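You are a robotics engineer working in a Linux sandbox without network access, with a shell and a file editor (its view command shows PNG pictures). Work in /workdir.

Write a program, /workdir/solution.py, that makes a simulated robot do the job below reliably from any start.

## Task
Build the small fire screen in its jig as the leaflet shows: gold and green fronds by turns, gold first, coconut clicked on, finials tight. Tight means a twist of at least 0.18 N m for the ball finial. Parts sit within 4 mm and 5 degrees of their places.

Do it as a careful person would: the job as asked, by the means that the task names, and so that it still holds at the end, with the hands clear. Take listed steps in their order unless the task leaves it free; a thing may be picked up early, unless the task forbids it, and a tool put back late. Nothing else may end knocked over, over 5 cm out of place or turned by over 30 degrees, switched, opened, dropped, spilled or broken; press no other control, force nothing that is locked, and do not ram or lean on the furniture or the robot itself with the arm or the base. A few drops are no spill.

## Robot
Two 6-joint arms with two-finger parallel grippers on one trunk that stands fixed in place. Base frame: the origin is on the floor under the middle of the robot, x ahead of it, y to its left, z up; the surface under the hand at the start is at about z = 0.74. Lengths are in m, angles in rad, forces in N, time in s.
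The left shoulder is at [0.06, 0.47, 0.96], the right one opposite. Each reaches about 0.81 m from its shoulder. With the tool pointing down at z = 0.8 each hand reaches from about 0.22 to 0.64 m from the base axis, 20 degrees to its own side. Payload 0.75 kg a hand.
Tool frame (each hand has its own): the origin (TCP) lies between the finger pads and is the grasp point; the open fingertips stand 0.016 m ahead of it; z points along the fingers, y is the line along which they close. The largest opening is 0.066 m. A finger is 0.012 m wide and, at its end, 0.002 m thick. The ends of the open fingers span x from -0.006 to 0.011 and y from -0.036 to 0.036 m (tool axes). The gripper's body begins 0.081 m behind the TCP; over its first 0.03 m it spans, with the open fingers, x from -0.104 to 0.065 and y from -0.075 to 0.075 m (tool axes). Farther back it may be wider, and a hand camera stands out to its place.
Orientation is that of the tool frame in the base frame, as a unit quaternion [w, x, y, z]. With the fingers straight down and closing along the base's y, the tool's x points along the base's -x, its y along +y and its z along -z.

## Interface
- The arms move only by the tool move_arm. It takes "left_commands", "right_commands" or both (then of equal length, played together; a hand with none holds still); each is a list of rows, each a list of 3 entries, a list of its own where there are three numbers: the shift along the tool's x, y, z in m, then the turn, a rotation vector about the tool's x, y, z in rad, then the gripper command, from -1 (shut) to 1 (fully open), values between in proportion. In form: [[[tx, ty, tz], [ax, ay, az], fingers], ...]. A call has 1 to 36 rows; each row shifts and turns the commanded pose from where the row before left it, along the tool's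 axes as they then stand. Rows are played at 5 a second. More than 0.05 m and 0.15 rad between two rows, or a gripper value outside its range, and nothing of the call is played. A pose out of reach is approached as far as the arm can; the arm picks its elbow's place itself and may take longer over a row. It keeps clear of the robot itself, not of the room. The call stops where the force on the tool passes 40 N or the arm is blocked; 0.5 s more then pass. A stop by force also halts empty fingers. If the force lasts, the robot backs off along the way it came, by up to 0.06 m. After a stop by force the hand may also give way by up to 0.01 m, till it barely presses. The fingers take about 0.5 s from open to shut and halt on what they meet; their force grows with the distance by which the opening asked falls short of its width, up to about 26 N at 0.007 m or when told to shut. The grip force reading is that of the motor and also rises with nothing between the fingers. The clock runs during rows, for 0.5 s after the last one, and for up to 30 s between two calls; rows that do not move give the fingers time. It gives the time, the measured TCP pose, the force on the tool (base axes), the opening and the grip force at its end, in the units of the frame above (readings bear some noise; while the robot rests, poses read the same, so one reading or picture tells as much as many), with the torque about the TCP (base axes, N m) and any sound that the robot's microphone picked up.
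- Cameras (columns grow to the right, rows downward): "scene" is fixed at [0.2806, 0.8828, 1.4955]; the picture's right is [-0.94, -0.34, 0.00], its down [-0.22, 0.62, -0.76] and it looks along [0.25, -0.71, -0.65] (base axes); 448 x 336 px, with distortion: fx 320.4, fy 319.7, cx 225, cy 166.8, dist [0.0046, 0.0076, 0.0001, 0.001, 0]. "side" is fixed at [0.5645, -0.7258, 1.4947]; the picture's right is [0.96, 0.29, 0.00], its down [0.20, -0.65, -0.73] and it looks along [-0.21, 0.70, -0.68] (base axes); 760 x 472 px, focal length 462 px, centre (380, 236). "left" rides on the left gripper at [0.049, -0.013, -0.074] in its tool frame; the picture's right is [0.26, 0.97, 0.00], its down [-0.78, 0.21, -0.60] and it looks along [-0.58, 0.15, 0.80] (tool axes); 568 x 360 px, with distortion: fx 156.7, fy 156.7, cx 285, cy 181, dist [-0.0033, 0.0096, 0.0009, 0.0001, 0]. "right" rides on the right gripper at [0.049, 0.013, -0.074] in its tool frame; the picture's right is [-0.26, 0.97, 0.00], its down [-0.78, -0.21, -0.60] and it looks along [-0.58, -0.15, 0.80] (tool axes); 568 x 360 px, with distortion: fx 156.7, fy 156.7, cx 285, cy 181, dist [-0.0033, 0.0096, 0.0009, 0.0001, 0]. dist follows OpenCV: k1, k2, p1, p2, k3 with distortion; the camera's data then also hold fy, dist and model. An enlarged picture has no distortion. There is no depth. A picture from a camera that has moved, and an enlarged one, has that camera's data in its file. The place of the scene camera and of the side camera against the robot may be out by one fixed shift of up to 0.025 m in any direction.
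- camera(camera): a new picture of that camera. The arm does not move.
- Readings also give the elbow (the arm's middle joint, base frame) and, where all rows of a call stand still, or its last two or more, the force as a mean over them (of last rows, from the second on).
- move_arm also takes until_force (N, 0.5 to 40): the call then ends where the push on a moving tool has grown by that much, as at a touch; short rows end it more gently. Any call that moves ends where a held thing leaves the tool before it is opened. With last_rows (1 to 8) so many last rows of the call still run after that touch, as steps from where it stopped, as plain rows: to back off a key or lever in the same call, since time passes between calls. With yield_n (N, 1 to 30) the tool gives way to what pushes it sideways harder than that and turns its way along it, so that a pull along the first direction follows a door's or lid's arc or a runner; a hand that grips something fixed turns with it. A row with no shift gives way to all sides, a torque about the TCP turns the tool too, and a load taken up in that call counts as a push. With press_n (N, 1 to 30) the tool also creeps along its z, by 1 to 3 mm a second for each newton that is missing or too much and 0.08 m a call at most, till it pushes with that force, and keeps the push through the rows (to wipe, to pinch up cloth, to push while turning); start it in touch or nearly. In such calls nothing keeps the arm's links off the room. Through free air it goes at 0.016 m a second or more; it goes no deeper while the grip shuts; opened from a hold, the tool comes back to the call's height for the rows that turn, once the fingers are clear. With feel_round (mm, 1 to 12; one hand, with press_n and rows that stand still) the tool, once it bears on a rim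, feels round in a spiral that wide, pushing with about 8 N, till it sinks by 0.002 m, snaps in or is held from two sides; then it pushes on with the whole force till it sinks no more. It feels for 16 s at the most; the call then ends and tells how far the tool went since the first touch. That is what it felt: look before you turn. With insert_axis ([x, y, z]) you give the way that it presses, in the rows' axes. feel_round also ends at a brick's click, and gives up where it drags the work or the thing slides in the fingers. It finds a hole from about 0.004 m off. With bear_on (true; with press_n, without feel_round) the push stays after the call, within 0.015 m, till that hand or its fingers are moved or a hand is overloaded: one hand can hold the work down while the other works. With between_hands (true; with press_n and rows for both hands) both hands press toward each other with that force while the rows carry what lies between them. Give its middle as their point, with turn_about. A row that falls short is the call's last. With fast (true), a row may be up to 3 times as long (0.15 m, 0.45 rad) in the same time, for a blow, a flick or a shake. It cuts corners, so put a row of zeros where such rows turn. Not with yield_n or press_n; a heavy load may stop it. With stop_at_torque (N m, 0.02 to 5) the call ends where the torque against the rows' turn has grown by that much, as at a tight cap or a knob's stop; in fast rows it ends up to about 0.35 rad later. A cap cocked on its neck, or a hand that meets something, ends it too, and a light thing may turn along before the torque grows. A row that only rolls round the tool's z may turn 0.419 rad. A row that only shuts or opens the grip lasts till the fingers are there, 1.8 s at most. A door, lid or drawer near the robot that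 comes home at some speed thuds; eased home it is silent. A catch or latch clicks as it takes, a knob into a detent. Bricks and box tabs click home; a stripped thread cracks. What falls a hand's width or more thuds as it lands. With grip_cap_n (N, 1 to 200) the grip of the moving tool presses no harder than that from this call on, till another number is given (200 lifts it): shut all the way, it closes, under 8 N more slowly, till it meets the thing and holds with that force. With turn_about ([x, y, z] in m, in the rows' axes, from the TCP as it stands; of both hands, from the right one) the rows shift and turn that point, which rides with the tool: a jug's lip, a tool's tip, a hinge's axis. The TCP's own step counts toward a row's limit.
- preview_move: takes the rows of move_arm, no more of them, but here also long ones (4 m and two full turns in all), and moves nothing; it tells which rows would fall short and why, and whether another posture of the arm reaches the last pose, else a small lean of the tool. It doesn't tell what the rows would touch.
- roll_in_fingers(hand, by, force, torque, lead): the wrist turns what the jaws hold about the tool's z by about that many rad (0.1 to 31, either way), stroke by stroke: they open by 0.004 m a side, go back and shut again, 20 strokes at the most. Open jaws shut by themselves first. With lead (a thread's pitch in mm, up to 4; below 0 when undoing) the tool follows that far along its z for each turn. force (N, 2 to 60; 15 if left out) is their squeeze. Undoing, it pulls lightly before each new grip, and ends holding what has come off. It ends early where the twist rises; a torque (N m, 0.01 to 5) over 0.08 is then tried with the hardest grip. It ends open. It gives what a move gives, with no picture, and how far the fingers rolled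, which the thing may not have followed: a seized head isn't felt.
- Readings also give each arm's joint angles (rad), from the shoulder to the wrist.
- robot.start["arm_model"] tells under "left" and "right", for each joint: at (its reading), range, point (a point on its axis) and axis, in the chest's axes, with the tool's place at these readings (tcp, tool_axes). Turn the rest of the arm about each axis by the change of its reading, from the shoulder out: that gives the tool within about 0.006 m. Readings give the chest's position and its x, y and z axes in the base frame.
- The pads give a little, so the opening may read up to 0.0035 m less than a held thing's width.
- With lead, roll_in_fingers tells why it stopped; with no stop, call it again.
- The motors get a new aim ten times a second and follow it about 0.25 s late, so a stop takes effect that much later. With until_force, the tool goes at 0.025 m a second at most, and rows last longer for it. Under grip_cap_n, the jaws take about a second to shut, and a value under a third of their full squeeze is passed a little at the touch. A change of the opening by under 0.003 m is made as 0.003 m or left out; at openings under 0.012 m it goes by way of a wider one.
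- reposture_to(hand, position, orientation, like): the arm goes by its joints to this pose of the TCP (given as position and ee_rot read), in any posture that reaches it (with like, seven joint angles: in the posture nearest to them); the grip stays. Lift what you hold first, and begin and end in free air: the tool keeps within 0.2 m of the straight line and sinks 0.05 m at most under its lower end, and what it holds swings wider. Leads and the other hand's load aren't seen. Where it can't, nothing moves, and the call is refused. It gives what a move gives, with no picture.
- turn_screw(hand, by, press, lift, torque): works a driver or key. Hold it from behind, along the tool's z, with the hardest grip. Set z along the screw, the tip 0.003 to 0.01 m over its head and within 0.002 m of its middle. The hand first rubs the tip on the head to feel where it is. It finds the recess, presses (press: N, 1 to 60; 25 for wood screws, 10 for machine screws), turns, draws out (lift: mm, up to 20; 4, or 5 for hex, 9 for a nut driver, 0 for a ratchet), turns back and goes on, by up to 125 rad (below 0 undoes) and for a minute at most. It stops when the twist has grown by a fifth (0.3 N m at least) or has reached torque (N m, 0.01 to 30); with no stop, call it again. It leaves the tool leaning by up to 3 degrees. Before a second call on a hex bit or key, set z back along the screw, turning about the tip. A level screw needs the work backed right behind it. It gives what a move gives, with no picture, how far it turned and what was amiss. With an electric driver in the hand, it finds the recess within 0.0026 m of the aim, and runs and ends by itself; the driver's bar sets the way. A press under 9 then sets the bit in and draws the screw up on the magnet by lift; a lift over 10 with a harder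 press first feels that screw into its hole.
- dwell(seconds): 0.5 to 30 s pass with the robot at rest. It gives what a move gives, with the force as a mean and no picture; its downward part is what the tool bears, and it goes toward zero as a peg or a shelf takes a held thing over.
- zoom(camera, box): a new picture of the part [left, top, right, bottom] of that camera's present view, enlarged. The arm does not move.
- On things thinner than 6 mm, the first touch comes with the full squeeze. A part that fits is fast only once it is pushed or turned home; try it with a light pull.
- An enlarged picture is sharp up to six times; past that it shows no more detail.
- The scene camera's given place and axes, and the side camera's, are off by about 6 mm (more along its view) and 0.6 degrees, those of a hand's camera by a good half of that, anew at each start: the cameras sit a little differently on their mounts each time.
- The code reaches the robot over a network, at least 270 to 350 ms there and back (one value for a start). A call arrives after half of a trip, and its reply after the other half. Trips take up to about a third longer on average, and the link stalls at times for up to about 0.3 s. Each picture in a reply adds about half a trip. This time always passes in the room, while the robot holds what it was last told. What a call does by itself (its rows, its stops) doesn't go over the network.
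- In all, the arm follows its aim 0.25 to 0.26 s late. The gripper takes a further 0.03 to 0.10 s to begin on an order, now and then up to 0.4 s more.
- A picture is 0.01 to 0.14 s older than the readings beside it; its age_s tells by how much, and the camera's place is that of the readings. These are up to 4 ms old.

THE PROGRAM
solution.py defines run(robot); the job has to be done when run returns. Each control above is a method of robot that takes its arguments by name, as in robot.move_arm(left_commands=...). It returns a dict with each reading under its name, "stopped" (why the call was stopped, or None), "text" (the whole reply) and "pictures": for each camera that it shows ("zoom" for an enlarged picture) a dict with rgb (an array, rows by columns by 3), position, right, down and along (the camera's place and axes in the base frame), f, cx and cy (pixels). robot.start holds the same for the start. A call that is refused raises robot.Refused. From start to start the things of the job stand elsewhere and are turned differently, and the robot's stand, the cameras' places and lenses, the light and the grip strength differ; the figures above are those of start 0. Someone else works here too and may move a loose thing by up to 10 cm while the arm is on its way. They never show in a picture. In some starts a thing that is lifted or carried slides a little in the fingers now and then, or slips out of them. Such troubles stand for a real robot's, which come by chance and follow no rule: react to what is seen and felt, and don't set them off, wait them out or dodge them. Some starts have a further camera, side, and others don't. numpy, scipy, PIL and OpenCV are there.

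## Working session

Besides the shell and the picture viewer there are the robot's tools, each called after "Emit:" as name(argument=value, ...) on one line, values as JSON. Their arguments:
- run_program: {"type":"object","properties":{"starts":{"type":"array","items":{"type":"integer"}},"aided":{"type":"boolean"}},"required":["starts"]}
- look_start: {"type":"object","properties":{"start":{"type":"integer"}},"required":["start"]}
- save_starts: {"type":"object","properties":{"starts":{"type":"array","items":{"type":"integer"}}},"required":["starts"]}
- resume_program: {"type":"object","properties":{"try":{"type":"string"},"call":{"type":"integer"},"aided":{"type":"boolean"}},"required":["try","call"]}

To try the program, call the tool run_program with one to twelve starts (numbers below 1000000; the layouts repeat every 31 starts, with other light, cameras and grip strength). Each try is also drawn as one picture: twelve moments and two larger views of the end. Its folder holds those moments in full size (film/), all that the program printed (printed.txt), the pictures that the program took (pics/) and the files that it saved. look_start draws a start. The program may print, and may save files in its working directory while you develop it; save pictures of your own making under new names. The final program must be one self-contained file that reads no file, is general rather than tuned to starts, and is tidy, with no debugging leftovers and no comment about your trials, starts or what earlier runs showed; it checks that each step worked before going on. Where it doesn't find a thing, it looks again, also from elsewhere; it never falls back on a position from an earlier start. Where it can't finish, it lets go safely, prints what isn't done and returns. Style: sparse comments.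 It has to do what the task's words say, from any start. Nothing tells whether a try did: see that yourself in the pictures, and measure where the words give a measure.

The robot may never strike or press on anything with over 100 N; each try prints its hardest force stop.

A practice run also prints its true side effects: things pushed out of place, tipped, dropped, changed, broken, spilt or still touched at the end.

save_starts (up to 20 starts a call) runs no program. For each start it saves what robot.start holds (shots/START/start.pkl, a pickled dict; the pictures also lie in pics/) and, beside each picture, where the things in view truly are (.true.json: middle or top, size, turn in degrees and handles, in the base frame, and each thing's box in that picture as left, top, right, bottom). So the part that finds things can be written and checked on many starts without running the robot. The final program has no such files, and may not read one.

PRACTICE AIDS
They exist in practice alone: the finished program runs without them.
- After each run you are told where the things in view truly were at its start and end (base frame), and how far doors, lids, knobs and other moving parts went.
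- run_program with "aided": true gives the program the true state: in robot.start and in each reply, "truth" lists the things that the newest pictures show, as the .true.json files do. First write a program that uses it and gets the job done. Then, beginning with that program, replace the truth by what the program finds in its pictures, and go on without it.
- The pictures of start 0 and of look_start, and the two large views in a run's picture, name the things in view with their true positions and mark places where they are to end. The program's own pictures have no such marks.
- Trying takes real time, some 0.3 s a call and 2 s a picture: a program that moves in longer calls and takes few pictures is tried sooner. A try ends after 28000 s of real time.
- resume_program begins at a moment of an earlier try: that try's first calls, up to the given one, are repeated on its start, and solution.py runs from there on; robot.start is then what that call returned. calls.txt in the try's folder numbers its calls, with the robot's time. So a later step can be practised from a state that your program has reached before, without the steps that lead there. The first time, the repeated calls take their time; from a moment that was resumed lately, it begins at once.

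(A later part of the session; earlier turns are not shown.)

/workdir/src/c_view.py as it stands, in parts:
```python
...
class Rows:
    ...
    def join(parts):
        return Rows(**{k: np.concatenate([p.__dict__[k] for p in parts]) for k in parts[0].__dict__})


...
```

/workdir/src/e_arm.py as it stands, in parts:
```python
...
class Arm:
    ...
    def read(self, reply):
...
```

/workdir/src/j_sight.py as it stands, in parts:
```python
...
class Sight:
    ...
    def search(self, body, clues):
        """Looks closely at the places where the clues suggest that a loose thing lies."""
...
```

```bash
cd /workdir; cat src/g_plan.py
```

```text
# ---------------------------------------------------------------- planning

BACK_OFF = 45 * MM
PIVOT_TORQUE = np.array([0.3, 0.08, 0.3])  # N m that the pads bear about the tool's axes
ROOM = Shape(room_shape())
FINGER_COVER = Cover(FINGERS[0], lambda X: 3.5 * MM - 0.08 * X[:, 2])
PALM_COVER = Cover(PALM, lambda X: 9 * MM + 0.1 * np.maximum(-0.11 - X[:, 2], 0))
PAD_POINTS = np.array([(2.5 + 0.07 * z + s * (10 - 0.27 * z), 0.092 * (15.5 - z), z)
                       for z in (15, 11, 6, 0, -7, -15, -25, -36, -48) for s in np.linspace(-1, 1, 5)]) * MM
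HAND_HULL = np.concatenate([PALM.corners[ConvexHull(PALM.corners).vertices], FINGERS[0].corners[:4]])


class Trouble(Exception):
    """A move could not be planned or did not work out."""


def opening_for(width):
    return np.maximum(width + 11 * MM, 17 * MM)


def hand_balls(opening):
    """Balls round hands of these openings, in the tool's frame."""
    finger = FINGER_COVER.centres + np.multiply.outer(opening, EY / 2)[..., None, :]
    palm = np.broadcast_to(PALM_COVER.centres, finger.shape[:-2] + PALM_COVER.centres.shape)
    return np.concatenate([finger, finger * (1, -1, 1), palm], -2), np.concatenate([FINGER_COVER.radii] * 2 + [PALM_COVER.radii])


def arm_balls(upper, fore):
    line = np.linspace(0.04, FOREARM, 7)[:, None] * EZ
    return np.concatenate([apply(upper, line[3:]), apply(fore, line)], -2), np.full(11, 0.05)


def gap(solids, X, radii, limit):
    """Least clearance, up to limit, of each set of balls along the first axis."""
    flat, radii = X.reshape(-1, 3), np.broadcast_to(radii, X.shape[:-1]).ravel()
    least, pad = radii + limit, radii.max() + limit
    low, high = flat.min(0) - pad, flat.max(0) + pad
    for shape, M, _ in solids:
        middle, half = apply(M, shape.middle), np.abs(M[:3, :3]) @ shape.half
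        if (middle - half < high).all() and (middle + half > low).all():
            i = np.flatnonzero((flat[:, 2] - least < middle[2] + half[2]) & (np.abs(flat[:, 1] - middle[1]) < half[1] + least))
            least[i] = shape.distance(apply(inv(M), flat[i]), least[i])
    return (least - radii).reshape(len(X), -1).min(1)


def hand_gap(solids, T, opening, limit):
    """Least clearance of each open hand over its row of poses, by surface points where its balls come close."""
    clear, apart = np.full(len(T), limit), pose(p=np.outer(opening, EY / 2))[:, None]
    for cover, M in ((PALM_COVER, T), (FINGER_COVER, T @ apart), (FINGER_COVER, T @ np.diag([1, -1, 1, 1]) @ apart)):
        X = apply(M, cover.centres)
        coarse = gap(solids, X.reshape(-1, 1, 3), np.resize(cover.radii, (X.size // 3, 1)), limit).reshape(X.shape[:-1])
        hopeful = (clear > -3 * MM) & (coarse.min((1, 2)) > -0.013)
        i, j, k = np.nonzero((coarse < 0.6 * limit) & hopeful[:, None, None])
        if len(i):
            coarse[i, j, k] = gap(solids, apply(M[i, j], cover.members[k]), cover.grain, limit)
        clear = np.minimum(clear, coarse.min((1, 2)))
    return clear


def above_table(poses, G):
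    """For each grasp and each pose of its part, whether the hand stays off the table."""
    return np.all([(G[:, :3] @ (*X, 1)) @ poses[:, 2, :3].T + poses[:, 2, 3] > TABLE_Z for X in HAND_HULL], 0)


def strain(weight, lever, T):
    """How hard a weight at this lever, given in the tool's frame, twists the pads; 1 is all that they bear."""
    return np.sum((weight * cross(lever, T[..., 2, :3]) / PIVOT_TORQUE) ** 2, -1)


def crowding(clearance):
    return np.where(clearance > 0, 4 * np.exp(-clearance / (2 * MM)), np.inf)


def hands_apart(width, takers, widths):
    """Cost of hands at these poses in the frame of another, which holds something of this width and then backs off."""
    giver = [(shape, shift(y=side * opening / 2, z=-back * BACK_OFF), 0) for shape, side in zip(FINGERS + [PALM], (1, -1, 0))
             for opening, back in ((width, 0), (opening_for(width), 0), (opening_for(width), 0.7))]
    T = np.stack([takers @ shift(z=-k * BACK_OFF) for k in (0, 0.4, 1)], 1)
    return crowding((hand_gap(giver, T, opening_for(widths), 0.016) - 3 * MM) / 2)


class Station:
    """What it costs each grip to take or leave a part at each of some poses; clearances are checked on demand."""

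    def __init__(self, planner, part, grips, poses, way, solids):
        self.planner, self.part, self.grips, self.poses, self.way, self.solids = planner, part, grips, poses, way, solids
        shape = len(grips), len(poses)
        self.cost, self.q, self.checked = np.full(shape, np.inf), np.zeros(shape + (6,)), np.zeros(shape, bool)
        wrists = np.swapaxes(apply(poses, grips.pose[:, :3, 3] - HAND * grips.pose[:, :3, 2]), 0, 1)
        above, mark = above_table(poses, grips.pose), np.zeros(shape)
        for k, arm in enumerate(planner.arms):
            g, i = np.nonzero((grips.arm == k)[:, None] & (norm(wrists - arm.shoulder) < 0.61) & above)
            T = poses[i] @ grips.pose[g]
            lever = ((part.balance - grips.point[g])[:, None] @ grips.pose[g, :3, :3])[:, 0]
            mark[g, i] = np.sum(T * np.sqrt(np.arange(2, 18)).reshape(4, 4), (1, 2)) + k
            for bend in (1, -1):
                q = arm.solve(T, bend)
                j = np.flatnonzero(leeway(q) > 0.04)
                others = arm.solve(self.sweep(T[j])[:, 3:], bend)
                free = np.minimum(leeway(q[j]), leeway(others).min(1))
                swing = np.abs(np.diff(np.insert(others, 1, q[j], 1), axis=1)).max((1, 2))
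                cost = 3 * np.exp(-free / 0.12) + swing ** 2 + 0.05 * np.abs(q[j][:, [3, 5]]).sum(1) + (bend < 0)
                cost += 3 * strain(part.weight, lever[j], T[j])
                cost += 3 * np.clip(shoulder_load(q[j], part.weight, lever[j]) - LIFT_LIMIT + 0.4, 0, 0.8)
                better = (free > 0.04) & (swing < 1.3) & (cost < self.cost[g[j], i[j]])
                j = j[better]
                self.cost[g[j], i[j]], self.q[g[j], i[j]] = cost[better], q[j]
        self.twin = np.unique(mark.round(8), return_inverse=True)[1].reshape(shape)

    def sweep(self, T):
        """Tool poses: at the part, three on the way back from it, then along the part's way."""
        backs = [T @ shift(z=-k * BACK_OFF) for k in (0, 0.25, 0.6, 1)]
        return np.stack(backs + [step @ T for step in self.way], 1)

    def check(self, g, i):
        """Adds the cost of tight clearances, also to entries with the same tool pose; true if the first had it already."""
        done, new = self.checked[g[0], i[0]], ~self.checked[g, i] & np.isfinite(self.cost[g, i])
        if new.any():
            twins, first = np.unique(self.twin[g[new], i[new]], return_index=True)
            g, i = g[new][first], i[new][first]
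            grips, extra = self.grips[g], np.zeros(self.twin.max() + 1)
            clear = hand_gap(self.solids, self.sweep(self.poses[i] @ grips.pose), grips.width + 7 * MM, 0.011)
            for k, arm in enumerate(self.planner.arms):
                j = grips.arm == k
                if j.any():
                    clear[j] = np.minimum(clear[j], gap(self.solids, *arm_balls(*arm.links(self.q[g[j], i[j]])[:2]), 0.012))
            itself, pads = [(self.part.shape, np.eye(4), 0)], PAD_POINTS + np.outer(grips.width, EY / 2)[:, None]
            own = hand_gap(itself, self.sweep(grips.pose)[:, :4], opening_for(grips.width), 0.004)
            pinch = gap(itself, apply(grips.pose, np.concatenate([pads, pads * (1, -1, 1)], 1)), 0, 0.001)
            extra[twins] = crowding(0.7 * (clear + self.planner.daring))
            extra[twins] += np.where(grips.taken, 0, np.where(pinch > -0.7 * MM, crowding(own) - 0.5, np.inf))
            self.cost += extra[self.twin]
            self.checked |= extra[self.twin] > 0
        return done

    def guarded(self, doubt):
        return self.cost + doubt * ~self.checked

    def best(self, g):
        return g, self.cost[g].argmin(-1)

    def variety(self, count, able):
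        """Some good grips that differ from each other."""
        bias = np.where(able, self.grips.cost, np.inf) + 1.5 * np.log(self.planner.rng.random(len(self.grips)))
        for _ in range(25):
            total = bias + self.cost.min(1)
            g, i = self.best(np.argsort(total)[:min(count, np.isfinite(total).sum())])
            new = ~self.checked[g, i]
            if not new.any():
                break
            self.check(g[new], i[new])
        return g[self.checked[g, i] & np.isfinite(self.cost[g, i])]


class Leg:
    """One grip on a part, from where it is taken to where it is left."""

    def __init__(self, kind, source, g, goal, h, i):
        self.kind, self.grip, self.arm = kind, goal.grips[h], goal.planner.arms[goal.grips.arm[h]]
        self.q_from, self.way_out = source.q[g], source.way
        self.q_to, self.target, self.way_in = goal.q[h, i], goal.poses[i], goal.way


def upward(height):
    return pose(p=np.outer(np.linspace(0, height, int(height / 0.03) + 2)[1:], EZ))


class Planner:
    def __init__(self, scene, arms):
        self.scene, self.arms, self.rng, self.daring = scene, arms, scene.rng, 0.0

    def solids(self, *left_out):
        return as_solids([b for b in self.scene.known() if b not in left_out]) + [(ROOM, np.eye(4), 0)]

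    def grips(self, part):
        """The part's grasps for either arm; for a held part, the first is the grip that it is in."""
        tables = [Rows(**vars(part.grasps), arm=np.full(len(part.grasps), k), taken=np.zeros(len(part.grasps), bool))
                  for k in range(2)]
        grips = Rows.join([tables[0][:1]] + tables)
        for k, arm in enumerate(self.arms):
            if arm.held is part:
                grips.pose[0], grips.width[0], grips.arm[0], grips.taken[0] = inv(part.local), arm.grip.width, k, True
                grips.point[0], grips.cost[0] = apply(inv(part.local) @ inv(arm.grip.pose), arm.grip.point), 0
        for G in part.shunned:
            D = inv(G) @ grips.pose[1:]
            grips.cost[1:] += 3 * np.exp(-norm(rotvec(D)) / 0.4 - norm(D[:, :3, 3]) / 0.02)
        return grips

    def opening(self, part, T, width):
        """As wide an opening as there is room for round a part."""
        openings, poses = np.linspace(opening_for(width), width + 7 * MM, 3), [T @ shift(z=-k * BACK_OFF) for k in (0, 0.3)]
        clear = hand_gap(self.solids(part), np.array([poses] * 3), openings, 0.009)
        return openings[np.argmax(np.minimum(clear, (openings - width) / 2) + 0.1 * openings)]

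    def way_out(self, part, solids):
        """Shifts that lift a part clear; one that lies under something is first drawn sideways."""
        if part.parent is not self.scene.ground:
            return upward(part.sunk + 12 * MM)
        X = apply(part.pose, part.shape.surface(300)[0])
        sideways = [0 * EZ] + [rz(a) @ EX * d for d in (0.015, 0.03, 0.05, 0.08) for a in np.arange(12) * np.pi / 6]
        ways = np.array([[*np.linspace(h * EZ, h * EZ + s, 5), *np.linspace(h * EZ + s, 0.07 * EZ + s, 7)[1:]]
                         for s in sideways for h in (0.004, 0.012, 0.024)])
        if gap(solids, X + ways[0][:, None], 0, 0.004).min() > 2 * MM:
            return upward(0.03)
        clear = gap(solids, X[::2] + ways.reshape(-1, 1, 3), 0, 0.004).reshape(len(ways), -1)
        return pose(p=ways[np.argmin(np.sum((0.004 - clear) ** 2, 1) + 3e-4 * norm(ways[:, -1, :2]))][::2])

    def free_poses(self, part, coming, count=200):
        """Resting poses on open stretches of the table, the jig and the racks."""
        jig, rng = self.scene.jig, self.rng
        M = part.resting_poses(rng, 4000)
        M = M[part.rests_well(M)]
        M[:, :2, 3] = jig.pose[:2, 3] + rng.triangular((-0.3, -0.6), (-0.2, -0.1), (0.15, 0.6), (len(M), 2))
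        M[:, :2, 3] -= M[:, :2, :3] @ part.shape.middle
        X = apply(M, part.dots)
        local, floor = apply(inv(jig.pose), X), np.full(len(M), TABLE_Z)
        inside = ((local[..., 0] > -0.26) & (np.abs(local[..., 1]) < 0.6)).all(1)
        for board in self.scene.known():
            if board is jig or 'rack' in board.name:
                local, low, high = apply(inv(board.pose), X)[..., :2], board.shape.low[0], board.shape.high[0]
                floor[((local > low[:2] + 5 * MM) & (local < high[:2] - 5 * MM)).all((1, 2))] += high[2]
        M[:, 2, 3] = floor - (M[:, 2, :3] @ part.shape.corners.T).min(1)
        X = apply(M, part.dots)
        raised = np.concatenate([X[..., :2], np.maximum(X[..., 2:], floor[:, None, None] + 0.018)], -1)
        clear = np.minimum(gap(self.solids(part), raised, 0, 0.02), gap(coming, X, 0.04, 0.02))
        return M[inside & (clear > 0.015)][:count]

    def meeting_poses(self, part, count=500):
        middle = self.rng.uniform((0.25, -0.15, 0.95), (0.45, 0.2, 1.2), (count, 3))
        return pose(Rotation.random(count, self.rng).as_matrix(), middle) @ pose(p=-part.balance)

    def relay(self, kind, source, goal, poses):
        """The cheapest two legs by way of one of the poses: handed over there, or laid down and taken anew."""
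        grips, able = source.grips, above_table(poses[:60], source.grips.pose).any(1)
        a, b = source.variety(50, able), goal.variety(100, able)
        if min(len(a), len(b)) == 0:
            return np.inf, []
        middle = Station(self, source.part, grips[np.concatenate([a, b])], poses, upward(0.025), goal.solids)
        pair = (grips.cost + source.cost.min(1))[a, None] + (grips.cost + goal.cost.min(1))[b]
        between, doubtful = inv(grips.pose[a])[:, None] @ grips.pose[b], np.full(pair.shape, kind == 'hand over')
        if kind == 'hand over':
            axis, girth = np.outer([0.005, -0.04, -0.09], EZ), np.array([0.007, 0.024, 0.04])
            room = (norm(apply(between, axis)[..., None, :] - axis) / (girth + girth[:, None])).min((-1, -2))
            pair += np.where((room > 1) & (grips.arm[a, None] != grips.arm[b]), 6 / np.maximum(room, 1) ** 3, np.inf)
        for k in range(30):
            cost = middle.guarded(0.03 * k * k).astype(np.float32)
            total = np.float32(pair + 0.03 * k * k * doubtful)[..., None] + cost[:len(a), None] + cost[len(a):]
            total = total.reshape(-1, len(poses))
            best, i = np.argsort(total.min(1))[:25], np.argsort(total.min(0))[:25]
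            best, i = np.append(best, total[:, i].argmin(0)), np.append(total[best].argmin(1), i)
            g, h = np.unravel_index(best, pair.shape)
            if np.isinf(total[best[0], i[0]]):
                break
            settled = middle.check(g, i) & middle.check(h + len(a), i) & ~doubtful[g[0], h[0]]
            for width in set(grips.width[a[g[doubtful[g, h]]]]):
                j = doubtful[g, h] & (grips.width[a[g]] == width)
                pair[g[j], h[j]] += hands_apart(width, between[g[j], h[j]], grips.width[b[h[j]]])
            doubtful[g, h] = False
            if settled:
                first = Leg(kind, source, source.best(a[g[0]]), middle, g[0], i[0])
                second = Leg('fit', middle, (h[0] + len(a), i[0]), goal, *goal.best(b[h[0]]))
                if kind != 'hand over' or self.arms_apart(first, second):
                    return total[best[0], i[0]] + (4 if kind == 'hand over' else source.part.laying_cost), [first, second]
                middle.cost[:, i[0]] += 1
        return np.inf, []

    def detour(self, source, spots):
        """A first step where two legs do not suffice: the part is laid down in the open or passed to the other hand."""
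        part = source.part
        if np.isfinite(part.laying_cost):
            cost, legs = self.relay('lay down', source, source, spots)
        else:
            anywhere = Station(self, part, source.grips, self.meeting_poses(part, 20), upward(0.01), source.solids)
            cost, legs = self.relay('hand over', source, anywhere, self.meeting_poses(part))
        for leg in legs[1:]:
            leg.kind = 'keep'
        return cost + 20, legs

    def arms_apart(self, first, second):
        giver, taker = first.arm.links(first.q_to), second.arm.links(second.q_from)
        return all(gap([(LINK, one[1], 0), (PALM, one[2], 0)], *arm_balls(other[0][None], other[1][None]), 0.05) > 0.04
                   for one, other in ((giver, taker), (taker, giver)))

    def source(self, part, solids):
        grips = self.grips(part)
        held = grips.taken[0]
        source = Station(self, part, grips, part.pose[None], upward(0.01) if held else self.way_out(part, solids), solids)
        if held:
            source.cost[:, 0], source.checked[:] = np.where(grips.taken, 0, np.inf), True
        return source

    def aside(self, part, coming):
        """The legs of laying a part down away from the coming solids."""
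        legs = self.detour(self.source(part, self.solids(part)), self.free_poses(part, coming))[1]
        note('aside', part.name, [describe(leg) for leg in legs[:1]], [leg.target[:3, 3] for leg in legs[:1]])  #dev
        return legs

    def legs(self, part, seat, coming=()):
        """Cost and legs of bringing a part to a seat past the coming solids."""
        source, targets = self.source(part, [*self.solids(part), *coming]), seat.targets()
        if seat.bears(part):
            targets = seat.pose() @ pose(rz([yaw_of(inv(seat.pose()) @ part.pose)]))
        grips, plans = source.grips, [(np.inf, [])]
        goal = Station(self, part, grips, targets, seat.way(), source.solids)
        goal.cost += tilt_of(inv(targets[0]) @ targets) / DEG
        for _ in range(40):
            total = grips.cost + source.cost.min(1) + goal.cost.min(1)
            g = np.argsort(total)[:min(50, np.isfinite(total).sum())]
            if len(g) == 0:
                break
            if source.check(*source.best(g)) & goal.check(*goal.best(g)):
                plans.append((total[g[0]], [Leg('fit', source, source.best(g[0]), goal, *goal.best(g[0]))]))
                break
        if plans[-1][0] > (60 if part.weight > 3 else 9) and not seat.bears(part):
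            spots = self.free_poses(part, coming)
            plans.append(self.relay('hand over', source, goal, self.meeting_poses(part)))
            if min(cost for cost, _ in plans) > part.laying_cost + 4 < np.inf:
                plans.append(self.relay('lay down', source, goal, spots))
            if np.isinf([cost for cost, _ in plans]).all() and np.isfinite(goal.cost).any():
                plans.append(self.detour(source, spots))
        note('plan', part.name, np.array([c for c, _ in plans[1:]]), [describe(leg) for leg in min(plans, key=lambda plan: plan[0])[1]])  #dev
        return min(plans, key=lambda plan: plan[0])

    def route(self, arm, goal, opening):
        """Corners of a clear path in joint space; the wrist straightens only in free air, as a move of its own."""
        other = self.arms[1 - self.arms.index(arm)]
        solids = self.solids(arm.held) + as_solids(other.solids)
        X, radii = hand_balls(opening)
        carried = len(X)
        if arm.held:
            X, radii = np.concatenate([X, apply(arm.held.local, arm.held.cover.centres)]), np.concatenate([radii, arm.held.cover.radii])

        def twist(q):
            held = arm.held
            return strain(held.weight, held.local[:3, :3] @ (held.balance - arm.grip.point), arm.links(q)[2]) if held else 0 * q[:, 0]

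        def clearance(q):
            upper, fore, tool = arm.links(q)
            Y, (limbs, thickness) = apply(tool, X), arm_balls(upper, fore)
            clear = gap(solids, np.concatenate([Y, limbs], 1), np.concatenate([radii, thickness]), 0.02)
            own = np.concatenate([apply(inv(upper), Y), apply(inv(fore), Y[:, carried:])], 1)
            return np.minimum(clear, gap([(LINK, np.eye(4), 0)], own, 0, 0.02))

        def sweep(a, b):
            return norm(apply(arm.links(a)[2], X[::6]) - apply(arm.links(b)[2], X[::6])).max(-1)

        def passable(q):
            wanted = np.min([c - 1.5 * MM + 0.08 * sweep(q, end) for c, end in zip(tight, ends)], 0)
            return (clearance(q) > np.minimum(wanted, 0.016)) & (twist(q) < twist(ends).max() + 1.5)

        def open_edge(a, b):
            line = np.linspace(a, b, 5)
            line = np.linspace(a, b, int(4 * sweep(line[1:], line[:-1]).max() / 0.015) + 4)[1:-1]
            return passable(line[1::5]).all() and passable(line).all()

        ends = np.array([arm.q, goal])
        tight, rng = clearance(ends), self.rng
        if arm.q[4] * goal[4] > 0 and open_edge(*ends):
            return list(ends)
        for count in (24, 60, 120):
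            side = rng.integers(2, size=count)
            moves = rng.uniform((-0.7, -0.5, 0), (0.3, 0.5, 1), (count, 3)) * rng.uniform(0.03, 0.3, (count, 1))
            side[:8], moves[:8] = [0, 1] * 4, np.outer(np.repeat([0.03, 0.07, 0.13, 0.22], 2), EZ)
            share = np.where(np.arange(count) < 0.7 * count, side, rng.random(count))
            along = np.array([blend(*arm.links(ends)[2], t) for t in share])
            raised = arm.solve(pose(p=moves) @ along, np.sign(ends[side, 4]))
            mix = rng.random((count, 1)) + 0.25 * rng.normal(size=(count, 6))
            between = mix * ends[0] + (1 - mix) * ends[1] + rng.normal(size=(count, 6)) * count / 200
            between[:, 1:3] += rng.uniform((-0.9, 0), (-0.1, 0.6), (count, 2))
            flips = between[:count // 3 * (arm.q[4] * goal[4] < 0)] * (1, 1, 1, 1, 0, 1)
            nodes = np.concatenate([raised, between] + [flips + (0, 0, 0, 0, bend, 0) for bend in (0.25, -0.25)])
            nodes = np.concatenate([ends, nodes[(leeway(nodes) > 0.03) & passable(nodes)]])
            change = np.abs(nodes[:, None] - nodes)
            length = norm(change * (2, 2, 2, 1, 1, 0.7)) + 0.2
            length[(np.outer(nodes[:, 4], nodes[:, 4]) < 0) & (np.delete(change, 4, -1).max(-1) > 0)] = np.inf
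            length += 50 * (arm.overloaded(nodes) & (nodes[:, 1, None] < nodes[:, 1]))
            cleared = set()
            for _ in range(3 * count):
                distance, before = dijkstra(length, indices=1, return_predecessors=True)
                if np.isinf(distance[0]):
                    break
                path = [0]
                while path[-1] != 1:
                    path.append(before[path[-1]])
                for i, j in zip(path, path[1:]):
                    if (i, j) not in cleared and not open_edge(nodes[i], nodes[j]):
                        length[i, j] = length[j, i] = np.inf
                        length[[i, j]] += 0.15
                        break
                    cleared.add((i, j))
                else:
                    return list(nodes[path])
        raise Trouble(f'no clear path for the {arm.name} arm')
```

```bash
cd /workdir; cat > dev/fl.py <<'EOF'
import re,glob,sys
for d in sorted(glob.glob('/workdir/runs/'+sys.argv[1]+'*')):
    L=open(d+'/log.txt').read().split('\n'); plan=''
    for i,l in enumerate(L):
        if '] plan ' in l: plan=l
        m=re.search(r'\[(\d+) .*\] grip (\w+) (\w+) frond ([\d.]+) ([\d.]+)',l)
        if m:
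            nx=L[i+1]
            if 'glide 2' in nx or 'STOP' in nx:
                res=next((x for x in L[i+1:i+12] if 'TROUBLE' in x or 'travel' in x),'')
                lk=next((x for x in L[i+1:i+4] if 'look' in x),'')
                sq=lambda s:re.sub(r' +',' ',s).replace('[ ','[').replace(' ]',']').replace('mm','').replace('deg','')
                p=re.search(r"\['(\w+) (?:\w+ )?(l|r)\w+ at (\[.*?\]) tilt (\d+)",plan)
                lk=re.search(r'\] (\[.*?deg) .*?:([\d.]+)/\d+ .*?:([\d.]+)/',lk)
                print(d[-2:],m[1],m[2][:2],m[3][:2],p[1][0],p[2],p[3].replace(' ',''),p[4],m[4],sq(nx.split('glide 2')[-1].split('deg')[0]) if 'glide' in nx else 'STOP',sq(' '.join(lk.groups())) if lk else '','<<'+res.split('frond')[-1][:9] if 'TROUBLE' in res else '')
EOF
python dev/fl.py 015
```

```text
44 336 dr go f l [0,0,7] 55 20.3  [0.2 -0.2 2.5] [-0.2 -0.3 0.3] [-0.1 -0.1 0.] [-0.3 0.1 0.7] 0.78 0.92 
44 367 dr gr f r [0,0,7] 51 20.5  [1.8 -0.4 2.8] [0.4 -0.1 -0.5] [0.3 0.5 0.4] [0.3 -0.9 0.6] 0.88 0.94 
44 399 ar go f l [0,0,7] 43 20.3  [0.5 -1. 2.2] [-0.1 -0.2 -0.] [-0.1 0. 0.5] [-2.5 0.8 0.3] 0.90 0.90 
44 428 ar gr h r [7,-34,6] 29 5.1  [-2.4 -2.5 -8.4] [-0.6 0.6 0.4] [-1. 1. -8.] [-9.4 4.2 2.] 0.83 0.85 
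44 488 ri go f l [0,0,7] 20 20.3  [0.2 -0.4 0.7] [-0.1 0.1 0.1] [0.1 0.3 0.1] [-0.7 -1.1 -0.6] 0.71 0.90 
45 201 dr go f l [0,0,7] 46 20.1  [0.1 -1.2 3.8] [-0.1 -0.1 -0.2] [0.5 -0. 0.2] [0.1 -0.3 0.4] 0.86 0.92 
45 233 dr gr f r [0,0,7] 44 20.5  [2.6 1.2 12.4] [0.4 -0.8 0.1] [-1.4 -0.7 -0.] [-0.1 0.2 0.2] 0.79 0.84 
45 265 ar go f l [0,0,7] 39 20.1 STOP  << slipped 
46 238 dr go f l [0,0,7] 51 20.4  [0.1 -1.2 2.2] [-0.1 -0.4 0.1] [0.4 0.4 -0.2] [0.4 -0.2 0.5] 0.64 0.92 
46 272 dr gr f r [0,0,7] 43 20.1  [-0.5 -1.3 1.8] [-0. -0.2 0.2] [-0.2 0.1 0.4] [-0.3 0.1 -0.7] 0.75 0.90 
46 304 ar go f l [0,0,7] 45 20.4  [0.2 0.4 2.1] [0. -0. -0.1] [0.4 0.3 -0.3] [-0. -0.3 0.4] 0.79 0.89 
46 338 ar gr f r [0,0,7] 37 20.4  [0.6 0.5 2.2] [0.2 -0.1 -0.] [0.6 0.2 0.2] [-0. -0.1 0.4] 0.83 0.81 
46 368 ri go f l [-9,53,22] 28 5.7  [-2.7 1.2 -3.6] [0.2 0.7 -0.5] [2.5 1.1 0.4] [1.9 -2.6 0.9] 0.72 0.23 << sticks t
46 388 ri go f l [0,0,7] 27 20.4  [0.4 0.2 1.2] [0.1 0.2 0.] [0.6 -0.1 0.3] [-0.2 -0.2 0.] 0.79 0.92 
46 417 ri gr f r [-9,-53,22] 48 5.4  [2.9 0.2 3.7] [0.3 -0.1 -0.3] [0.4 -1.8 -3.6] [-4.3 -0.1 -0.6] 0.96 0.87 
46 446 up go f l [9,52,61] 34 3.9  [0.3 -0.8 -0.] [0.1 -0.2 -0.1] [-0.2 1.8 -2.] [1.4 0. -0.1] 0.82 0.93 
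46 477 up gr f r [9,-40,42] 57 5.4  [-0.3 -0.8 0.5] [0.4 0.3 0.2] [0.7 -0.3 -1.1] [-1.6 -0.4 -0.8] 0.91 0.89 
47 268 dr go f l [0,0,7] 24 20.0  [0.4 -0.7 2.4] [-0. -0.2 -0.1] [0.2 0.4 0.5] [-0.1 -0.2 0.4] 0.74 0.89 
47 297 dr gr f r [0,0,7] 62 20.2  [0.7 0.5 3.5] [0.2 -0.3 -0.] [0.3 0.5 -0.1] [2.5 -0.4 -0.5] 0.84 0.93 
47 326 ar go f l [0,0,7] 51 20.2  [0.5 -0.2 2.2] [-0.1 -0.1 -0.3] [0.3 0.7 1.] [-0.2 0. 0.4] 0.84 0.85 
47 356 ar gr h r [8,-48,4] 33 5.8  [0.4 -0.4 2.7] [0.2 -0.1 0.2] [-0.9 0.9 -1.6] [-2.3 -0.6 0.3] 0.88 0.90 
47 394 ri go f l [0,0,7] 20 20.2  [1. -1. 1.7] [-0.1 -0.3 -0.3] [-0.2 0.9 1.2] [1. -1.3 -0.1] 0.80 0.94 
47 420 ri gr f r [-9,-53,22] 64 5.4  [0.8 0.9 2.8] [0.1 -0.4 -0.1] [-0.4 -0.5 -1.2] [-1.7 0.6 0.3] 0.75 0.95 
47 454 up go f l [0,0,7] 15 20.2  [-0.1 -0.6 0.6] [-0.2 -0.3 -0.2] [0.7 -0.1 0.7] [1.5 -0.8 0.2] 0.74 0.93 
47 480 up gr f l [0,0,7] 12 20.2  [0.1 -1. 3.2] [-0. -0.1 -0.1] [-0.1 0.2 0.5] [0.5 0.9 -0.3] 0.92 0.96 
48 258 dr go f l [0,0,7] 57 20.4  [1.6 0.1 3.8] [-0.3 -0.6 0.3] [-0.3 -0. 0.3] [0.6 0.4 0.3] 0.90 0.89 
48 290 dr gr f r [0,0,7] 41 20.1  [0.3 0.8 3.] [0.1 -0.2 0.2] [0.9 -0.2 0.3] [-0.2 -0.5 -0.2] 0.75 0.95 
48 323 ar go f l [0,0,7] 46 20.7  [0.4 0.2 3.4] [0.1 -0.1 0.] [0.6 0.8 -1.1] [-4.3 -2.2 0.9] 0.65 0.84 
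48 357 ar gr f r [0,0,7] 42 20.4 STOP  << slipped 
49 230 dr go f l [0,0,7] 41 20.3  [0.4 -1.3 2.9] [-0.4 0. 0.3] [0.4 -0.7 0.] [-1. -1.5 -0.6] 0.81 0.93 
49 260 dr gr f r [0,0,7] 44 20.3  [0. 0.6 3.1] [0.2 -0.2 0.1] [0.6 -0.5 0.2] [-0.7 -0.1 -0.8] 0.76 0.93 
49 293 ar go f l [0,0,7] 48 20.3  [1.1 -1. 1.7] [-0.2 -0.4 0.1] [-0.2 0. -0.2] [-0.3 0.1 -0.2] 0.82 0.87 
49 325 ar gr f r [0,0,7] 46 20.3  [2.1 1.1 3.1] [0.3 -0.4 -0.2] [0.7 -0.2 -0.] [-0.2 -1.2 -0.5] 0.84 0.94 
49 356 ri go f l [0,0,7] 24 20.3  [0.3 0.8 0.8] [0.1 -0.3 0.3] [-0.5 -0.3 -1.1] [0.1 0.4 -0.1] 0.77 0.67 
49 386 ri gr f r [-9,-53,22] 44 5.5  [-3.4 -1. -3.9] [-0.3 0.4 0.4] [3.7 1.5 -4.8] [-3.4 1.2 -4.2] 0.61 0.12 << sticks t
49 408 ri gr f r [-7,-42,16] 43 5.5  [-2.5 -1.9 -5.2] [-0.4 0.6 0.2] [1.6 0.7 -4.6] [-8.5 1. -1.2] 0.71 0.30 << sticks t
49 450 ri gr f r [-7,-42,16] 44 5.5  [-1.9 -1.4 -6.8] [-0.5 0.8 0.] [-1.6 -3.6 -9.6] [-12.4 2.2 0.9] 0.87 0.33 << sticks t
49 470 ri gr f r [-9,-53,22] 36 5.5  [-2.8 -0.8 -4.2] [-0.6 0.3 0.2] [1.3 0.3 -6.4] [-9.2 1.6 -1.2] 0.69 0.23 << sticks t
49 492 ri gr f r [-9,-53,22] 36 5.5  [-2.5 -0.4 -6.] [-0.3 0.5 0.6] [1.2 -5.8 -7.8] [-4.5 10.6 -7.2] 0.54 0.15 << sticks t
50 226 dr go f l [0,0,7] 37 19.9  [1.2 0.2 2.1] [0.1 -0.2 -0.3] [0.2 0.3 0.5] [-0.4 -0.9 1.] 0.75 0.92 
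50 263 dr gr f r [0,0,7] 47 19.9  [1.4 1.4 4.2] [0.1 -0.2 0.2] [0.4 0.7 -0.4] [-0. -0.3 0.3] 0.83 0.95 
50 295 ar go f l [0,0,7] 43 20.3  [1.5 0.4 4.4] [-0.3 -0.3 0.2] [-0.3 0.2 -0.3] [-0.9 -0.1 -0.8] 0.84 0.87 
50 328 ar gr f r [0,0,7] 47 20.3  [0.5 0.1 2.1] [0.2 -0.2 -0.2] [0.5 0.9 0.1] [1.6 -0.4 -0.6] 0.87 0.89 
50 357 ri go f l [0,0,7] 26 20.3  [1.1 -0.6 0.8] [-0.2 -0.3 -0.1] [0.9 0.3 -0.2] [0.4 -2. 0.2] 0.80 0.92 
50 382 ri gr f r [-9,-53,22] 54 5.3  [1.8 -1.8 1.7] [0.1 -0.2 -0.] [0.6 -0.3 -1.1] [-0.6 -1. 0.5] 0.87 0.94 
50 412 up go f l [9,40,42] 31 5.3  [-0.7 -0.3 0.4] [0.1 0.1 0.3] [-0. 1.6 -1.8] [3.9 0.2 1.8] 0.80 0.94 
50 444 up gr f r [9,-40,42] 64 5.3  [0.4 -0.6 1.] [0.2 -0.2 -0.1] [0.8 0.2 -1.1] [0. -2.2 1.2] 0.75 0.96 
51 196 dr go f l [0,0,7] 56 20.2  [1.4 -0.4 2.8] [-0.1 -0.4 0.1] [0.3 0.1 -0.1] [-0.6 -2.6 0.2] 0.89 0.94 
51 229 dr gr f r [0,0,7] 49 20.1  [-0.5 0.7 4.3] [0.3 -0.4 0.2] [-0.4 -0.3 -0.] [-0. -0.2 -0.1] 0.76 0.93 
51 263 ar go f l [0,0,7] 45 20.4  [0.1 -1.5 2.8] [0.3 -0.2 -0.2] [-0.5 -1. -0.5] [-2.9 0.1 1.3] 0.89 0.68 
51 296 ar gr f r [0,0,7] 44 20.2  [0.7 0.7 5.1] [0.3 -0.1 -0.1] [0.5 -0.4 -0.3] [-0.9 0.7 -0.4] 0.80 0.89 
51 327 ri go f l [0,0,7] 26 20.4  [0.5 -0.1 1.6] [-0.1 -0.2 -0.] [-0.4 0.5 -0.1] [-0.7 -0.3 -0.] 0.84 0.90 
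51 358 ri gr f r [-9,-53,22] 51 5.4  [-2.7 0.4 -3.4] [-0.4 0.6 0.1] [0.2 -4.5 -5.6] [-5.5 -1.3 0.1] 0.59 0.25 << sticks t
51 379 ri gr f r [-9,-53,22] 47 5.4  [1.1 0.8 1.6] [-0. -0. 0.1] [-0.2 -0.5 -2.1] [-2.4 -1.1 0.1] 0.86 0.94 
51 414 up go f l [9,40,42] 34 5.4  [0.8 0.1 -1.1] [0.3 -0.1 -0.] [-0. 1.1 -1.] [1.1 0.7 0.5] 0.80 0.92 
51 444 up gr f r [9,-40,42] 73 5.4  [1.1 0.8 2.4] [0.3 -0.1 -0.2] [-0.7 -0.3 -1.6] [-2.3 0.7 -1.3] 0.48 0.97 
51 483 up gr f r [9,-40,42] 71 5.4  [0.3 -0.1 3.4] [0.6 0. 0.1] [0.5 0.4 0.7] [-1.6 -1.4 1.2] 0.63 0.95 
52 202 dr go f l [0,0,7] 44 20.1  [0.9 -0.1 2.7] [0.1 -0.2 0.2] [0.8 0.2 -0.3] [0.5 -0.2 1.1] 0.75 0.89 
52 235 dr gr f r [0,0,7] 48 20.5  [1.3 1.3 3.5] [0.1 -0.3 -0.] [0.2 -0.7 0.1] [-0.9 0.9 -0.7] 0.86 0.97 
52 267 ar go f l [0,0,7] 44 20.5  [-2.6 1.1 -7.4] [0.5 0.5 -0.5] [-0.3 0.7 -0.7] [-0.8 0.4 2.] 0.93 0.21 << sticks t
52 288 ar go f l [0,0,7] 44 20.1  [0.6 -0.5 2.6] [-0.2 -0.2 -0.3] [-0.7 0.7 -0.3] [-0.1 0.5 0.2] 0.82 0.89 
52 322 ar gr h r [7,-34,6] 16 5.3  [-0.5 0.2 1.5] [0.2 0.1 0.3] [1. 0.1 -2.5] [-4.1 -0.1 -1.8] 0.67 0.93 
52 364 ri go f l [-9,53,22] 34 5.7  [-2.2 0.2 -6.2] [0.4 0.5 -0.6] [-2.4 -1.6 -2.6] [2.6 3.3 -2.3] 0.75 0.28 << sticks t
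52 384 ri go f l [-7,42,16] 30 5.3  [-4.4 -0. -6.1] [-0. 0.9 -0.4] [-0.8 0.5 -7.1] [6.9 1.9 -0.2] 0.91 0.27 << sticks t
52 404 ri go f l [0,0,7] 32 20.5  [0.2 -1.3 1.7] [-0. -0.2 0.] [0.4 1. 0.4] [0.5 -1.1 0.4] 0.83 0.91 
52 449 ri gr h r [-7,-42,16] 13 5.3  [0.5 0.7 2.3] [0.1 -0.2 -0.3] [1.1 -0.1 -0.6] [-1.3 -1.8 0.7] 0.86 0.91 
52 488 up go h l [7,27,19] 30 4.6  [-3.3 0.6 -3.5] [0.1 0.8 0.2] [-1.5 5.4 -8.7] [11.1 -2. -1.9] 0.86 0.30 << sticks t
52 508 up go h l [9,40,42] 11 5.3  [-0.3 -0.9 0.5] [-0.3 -0. 0.2] [0.7 1.4 -1.5] [0.9 1.5 1.2] 0.80 0.94 
52 555 up gr h r [8,-34,30] 22 5.3  [-0.4 0.5 3.5] [0.1 -0.2 -0.2] [-1. -1.1 -0.] [-1.6 -2.2 1.] 0.90 0.90 
53 185 dr go f l [0,0,7] 51 20.2  [-1.3 0.5 0.5] [-0.3 0.3 0.] [1.9 -2.3 -0.2] [-1.3 -0.5 0.2] 0.65 0.89 
53 217 dr gr f r [0,0,7] 37 20.2  [1. 1.9 2.9] [0.1 -0.3 0.2] [0.7 0.1 0.2] [0.3 -0.2 0.4] 0.75 0.92 
53 251 ar go f l [0,0,7] 45 20.2  [0.5 -0. 2.7] [-0.3 -0.2 -0.] [0.5 0.4 -0.5] [0. -1.3 0.4] 0.82 0.83 
53 282 ar gr f r [0,0,7] 37 20.2  [1.1 0.9 2.5] [0. -0.3 0.1] [0.7 0. 0.2] [-0.4 0.5 -1.4] 0.90 0.88 
53 316 ri go f l [-9,53,22] 31 5.8  [-2.2 0.1 -4.6] [0.3 0.7 -0.6] [-1.5 5. -0.1] [4.2 -0.3 0.5] 0.65 0.29 << sticks t
53 339 ri go f l [0,0,7] 25 20.2  [0.9 -0.8 1.9] [-0.3 -0.1 -0.4] [-0. -0.1 -0.5] [-0.6 1.2 -1.] 0.98 0.85 
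53 366 ri gr f r [-9,-53,22] 44 5.4  [-2.8 -0.5 -4.1] [-0.1 0.5 0.2] [-4.4 -1.8 -9.5] [-7.8 3.9 3.5] 0.71 0.24 << sticks t
53 386 ri gr f r [-9,-53,22] 50 5.4  [0.8 -0.1 2.5] [0.4 -0.1 -0.2] [0.2 -1.5 -5.2] [-5.2 -0.2 0.] 0.89 0.89 
53 416 up go f l [9,52,61] 37 4.0  [0.1 -0.9 1.6] [-0.1 -0.3 -0.2] [0.9 1.3 -2.3] [2. -1.2 -0.4] 0.82 0.92 
53 445 up gr f r [9,-40,42] 63 5.4  [-0.6 -0.1 1.6] [0.1 -0.2 0.2] [0.5 -0.4 -0.6] [-0.9 -0.8 -0.6] 0.70 0.95 
53 480 up gr f r [9,-40,42] 70 5.4  [-0.1 0.2 5.1] [0.5 -0.4 0.1] [-0.2 -0.9 -1.1] [-1. -0.6 0.2] 0.85 0.85 
```

```bash
cd /workdir; grep -n "class Part" -A75 src/f_scene.py
```

```text
46:class Part(Body):
47-    """A loose thing, with the places where it may be held."""
48-
49-    def __init__(self, belief, name, shape, weight=0, holds=(), stands=False):
50-        super().__init__(belief, name, shape)
51-        self.stands, self.cocks, self.sunk, self.shunned = stands, 'frond' in name, 0.0, []
52-        self.laying_cost = {'foot': 2, 'trunk': 2, 'finial': 2, 'coconut': 2, 'upright': 12}.get(name, np.inf)
53-        X = shape.middle + shape.half * np.random.default_rng(0).uniform(-1, 1, (8000, 3))
54-        self.weight, self.holds, self.balance = weight, holds, X[shape.distance(X, MM) < 0.3 * MM].mean(0)
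55-
56-    @cached_property
57-    def cover(self):
58-        return Cover(self.shape, lambda X: 9 * MM if self.shape.half[2] > 0.1 < self.shape.half[0] else 3 * MM)
59-
60-    @cached_property
61-    def grasps(self):
62-        """Tool poses in the part's frame: all ways of coming at each hold."""
63-        tables = []
64-        for frame, width, azimuths, depths, cost in self.holds:
65-            pitches = pose(ry(np.arange(0, 360, 12 if azimuths is AROUND else 6 if len(azimuths) > 2 else 3) * DEG))
66-            for depth in depths:
67-                G = (frame @ pose(rz(np.array(azimuths) * DEG)))[:, None] @ pitches @ shift(-3 * MM, 0, -depth * MM)
68-                G = G.reshape(-1, 4, 4)
69-                same = np.ones(len(G))
70-                tables.append(Rows(pose=G, width=same * width * MM, point=np.outer(same, frame[:3, 3]),
71-                                   cost=same * (cost + 0.04 * abs(depth - depths[0]))))
72-        return Rows.join(tables)
73-
74-    def lead(self, grip, angle):
75-        """A tilt that lets the hub of a frond held by its blade run ahead upward, so that it does not lock on its post."""
76-        lever = grip.point * (1, 1, 0)
77-        return turn_about(self.cocks * (norm(lever) > 0.015) * angle * cross(EZ, unit(lever)), 4 * MM * EZ)
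78-
79-    def resting_poses(self, rng, count):
80-        faces = ConvexHull(self.shape.corners - self.balance).equations
81-        down = faces[:, :3]
82-        down = down[(-faces[:, 3:] * down @ down.T + faces[:, 3]).max(1) < 0.1 * MM]
83-        down = down[rng.integers(len(down), size=count)]
84-        R = rz(rng.uniform(-np.pi, np.pi, count)) @ ry(np.arctan2(norm(down[:, :2]), -down[:, 2]))
85-        R = R @ rz(-np.arctan2(down[:, 1], down[:, 0]))
86-        height = TABLE_Z + rng.choice([0, 0, 9, 18], count) * MM - (R[:, 2] @ self.shape.corners.T).min(1)
87-        return pose(R, height[:, None] * EZ)
88-
89-    def rests_well(self, M):
90-        return M[:, 2, 2] > 0.99 if self.stands else np.abs(M[:, 2, 2]) < 0.7
91-
92-    def looseness(self):
93-        return np.array([4, 4, 5]), np.array([3, 3, 3])
94-
95-
96-class Clues:
97-    """The colour labels of a view, marked where known things hide or account for them."""
98-
99-    def __init__(self, view, solids):
100-        self.view, self.C, self.stride = view, view.frame.pose, 3
101-        grid = np.moveaxis(np.indices(view.labels[::3, ::3].shape)[::-1], 0, -1) * 3 + 1.0
102-        self.rays = view.rays(grid) @ self.C[:3, :3].T
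103-        self.depth, self.labels = np.full(grid.shape[:2], np.inf), view.labels.copy()
104-        self.add(solids)
105-
106-    def add(self, solids):
107-        depth, material, _ = (v.reshape(self.depth.shape) for v in first_hits(solids, self.C[:3, 3], self.rays.reshape(-1, 3)))
108-        self.depth = np.minimum(self.depth, depth)
109-        alike = SHOWN_AS[material]
110-        for axis in (0, 1):
111-            alike = alike.repeat(3, axis)
112-            alike = alike | np.roll(alike, 2, axis) | np.roll(alike, -2, axis)
113-        rows, columns = self.labels.shape
114-        taken = (alike[:rows, :columns] >> self.view.labels) & 1 > 0
115-        self.labels[taken] = self.view.labels[taken] + TAKEN
116-
117-    def votes(self, X, materials, table):
118-        local = apply(inv(self.C).astype(np.float32), X)
119-        uv = self.view.project(local)
120-        u, v = np.clip(uv + 0.5, 0, self.view.size - 1).astype(int).T
121-        shown = self.view.inside(uv) & (norm(local) < self.depth[v // 3, u // 3] + 8 * MM)
```

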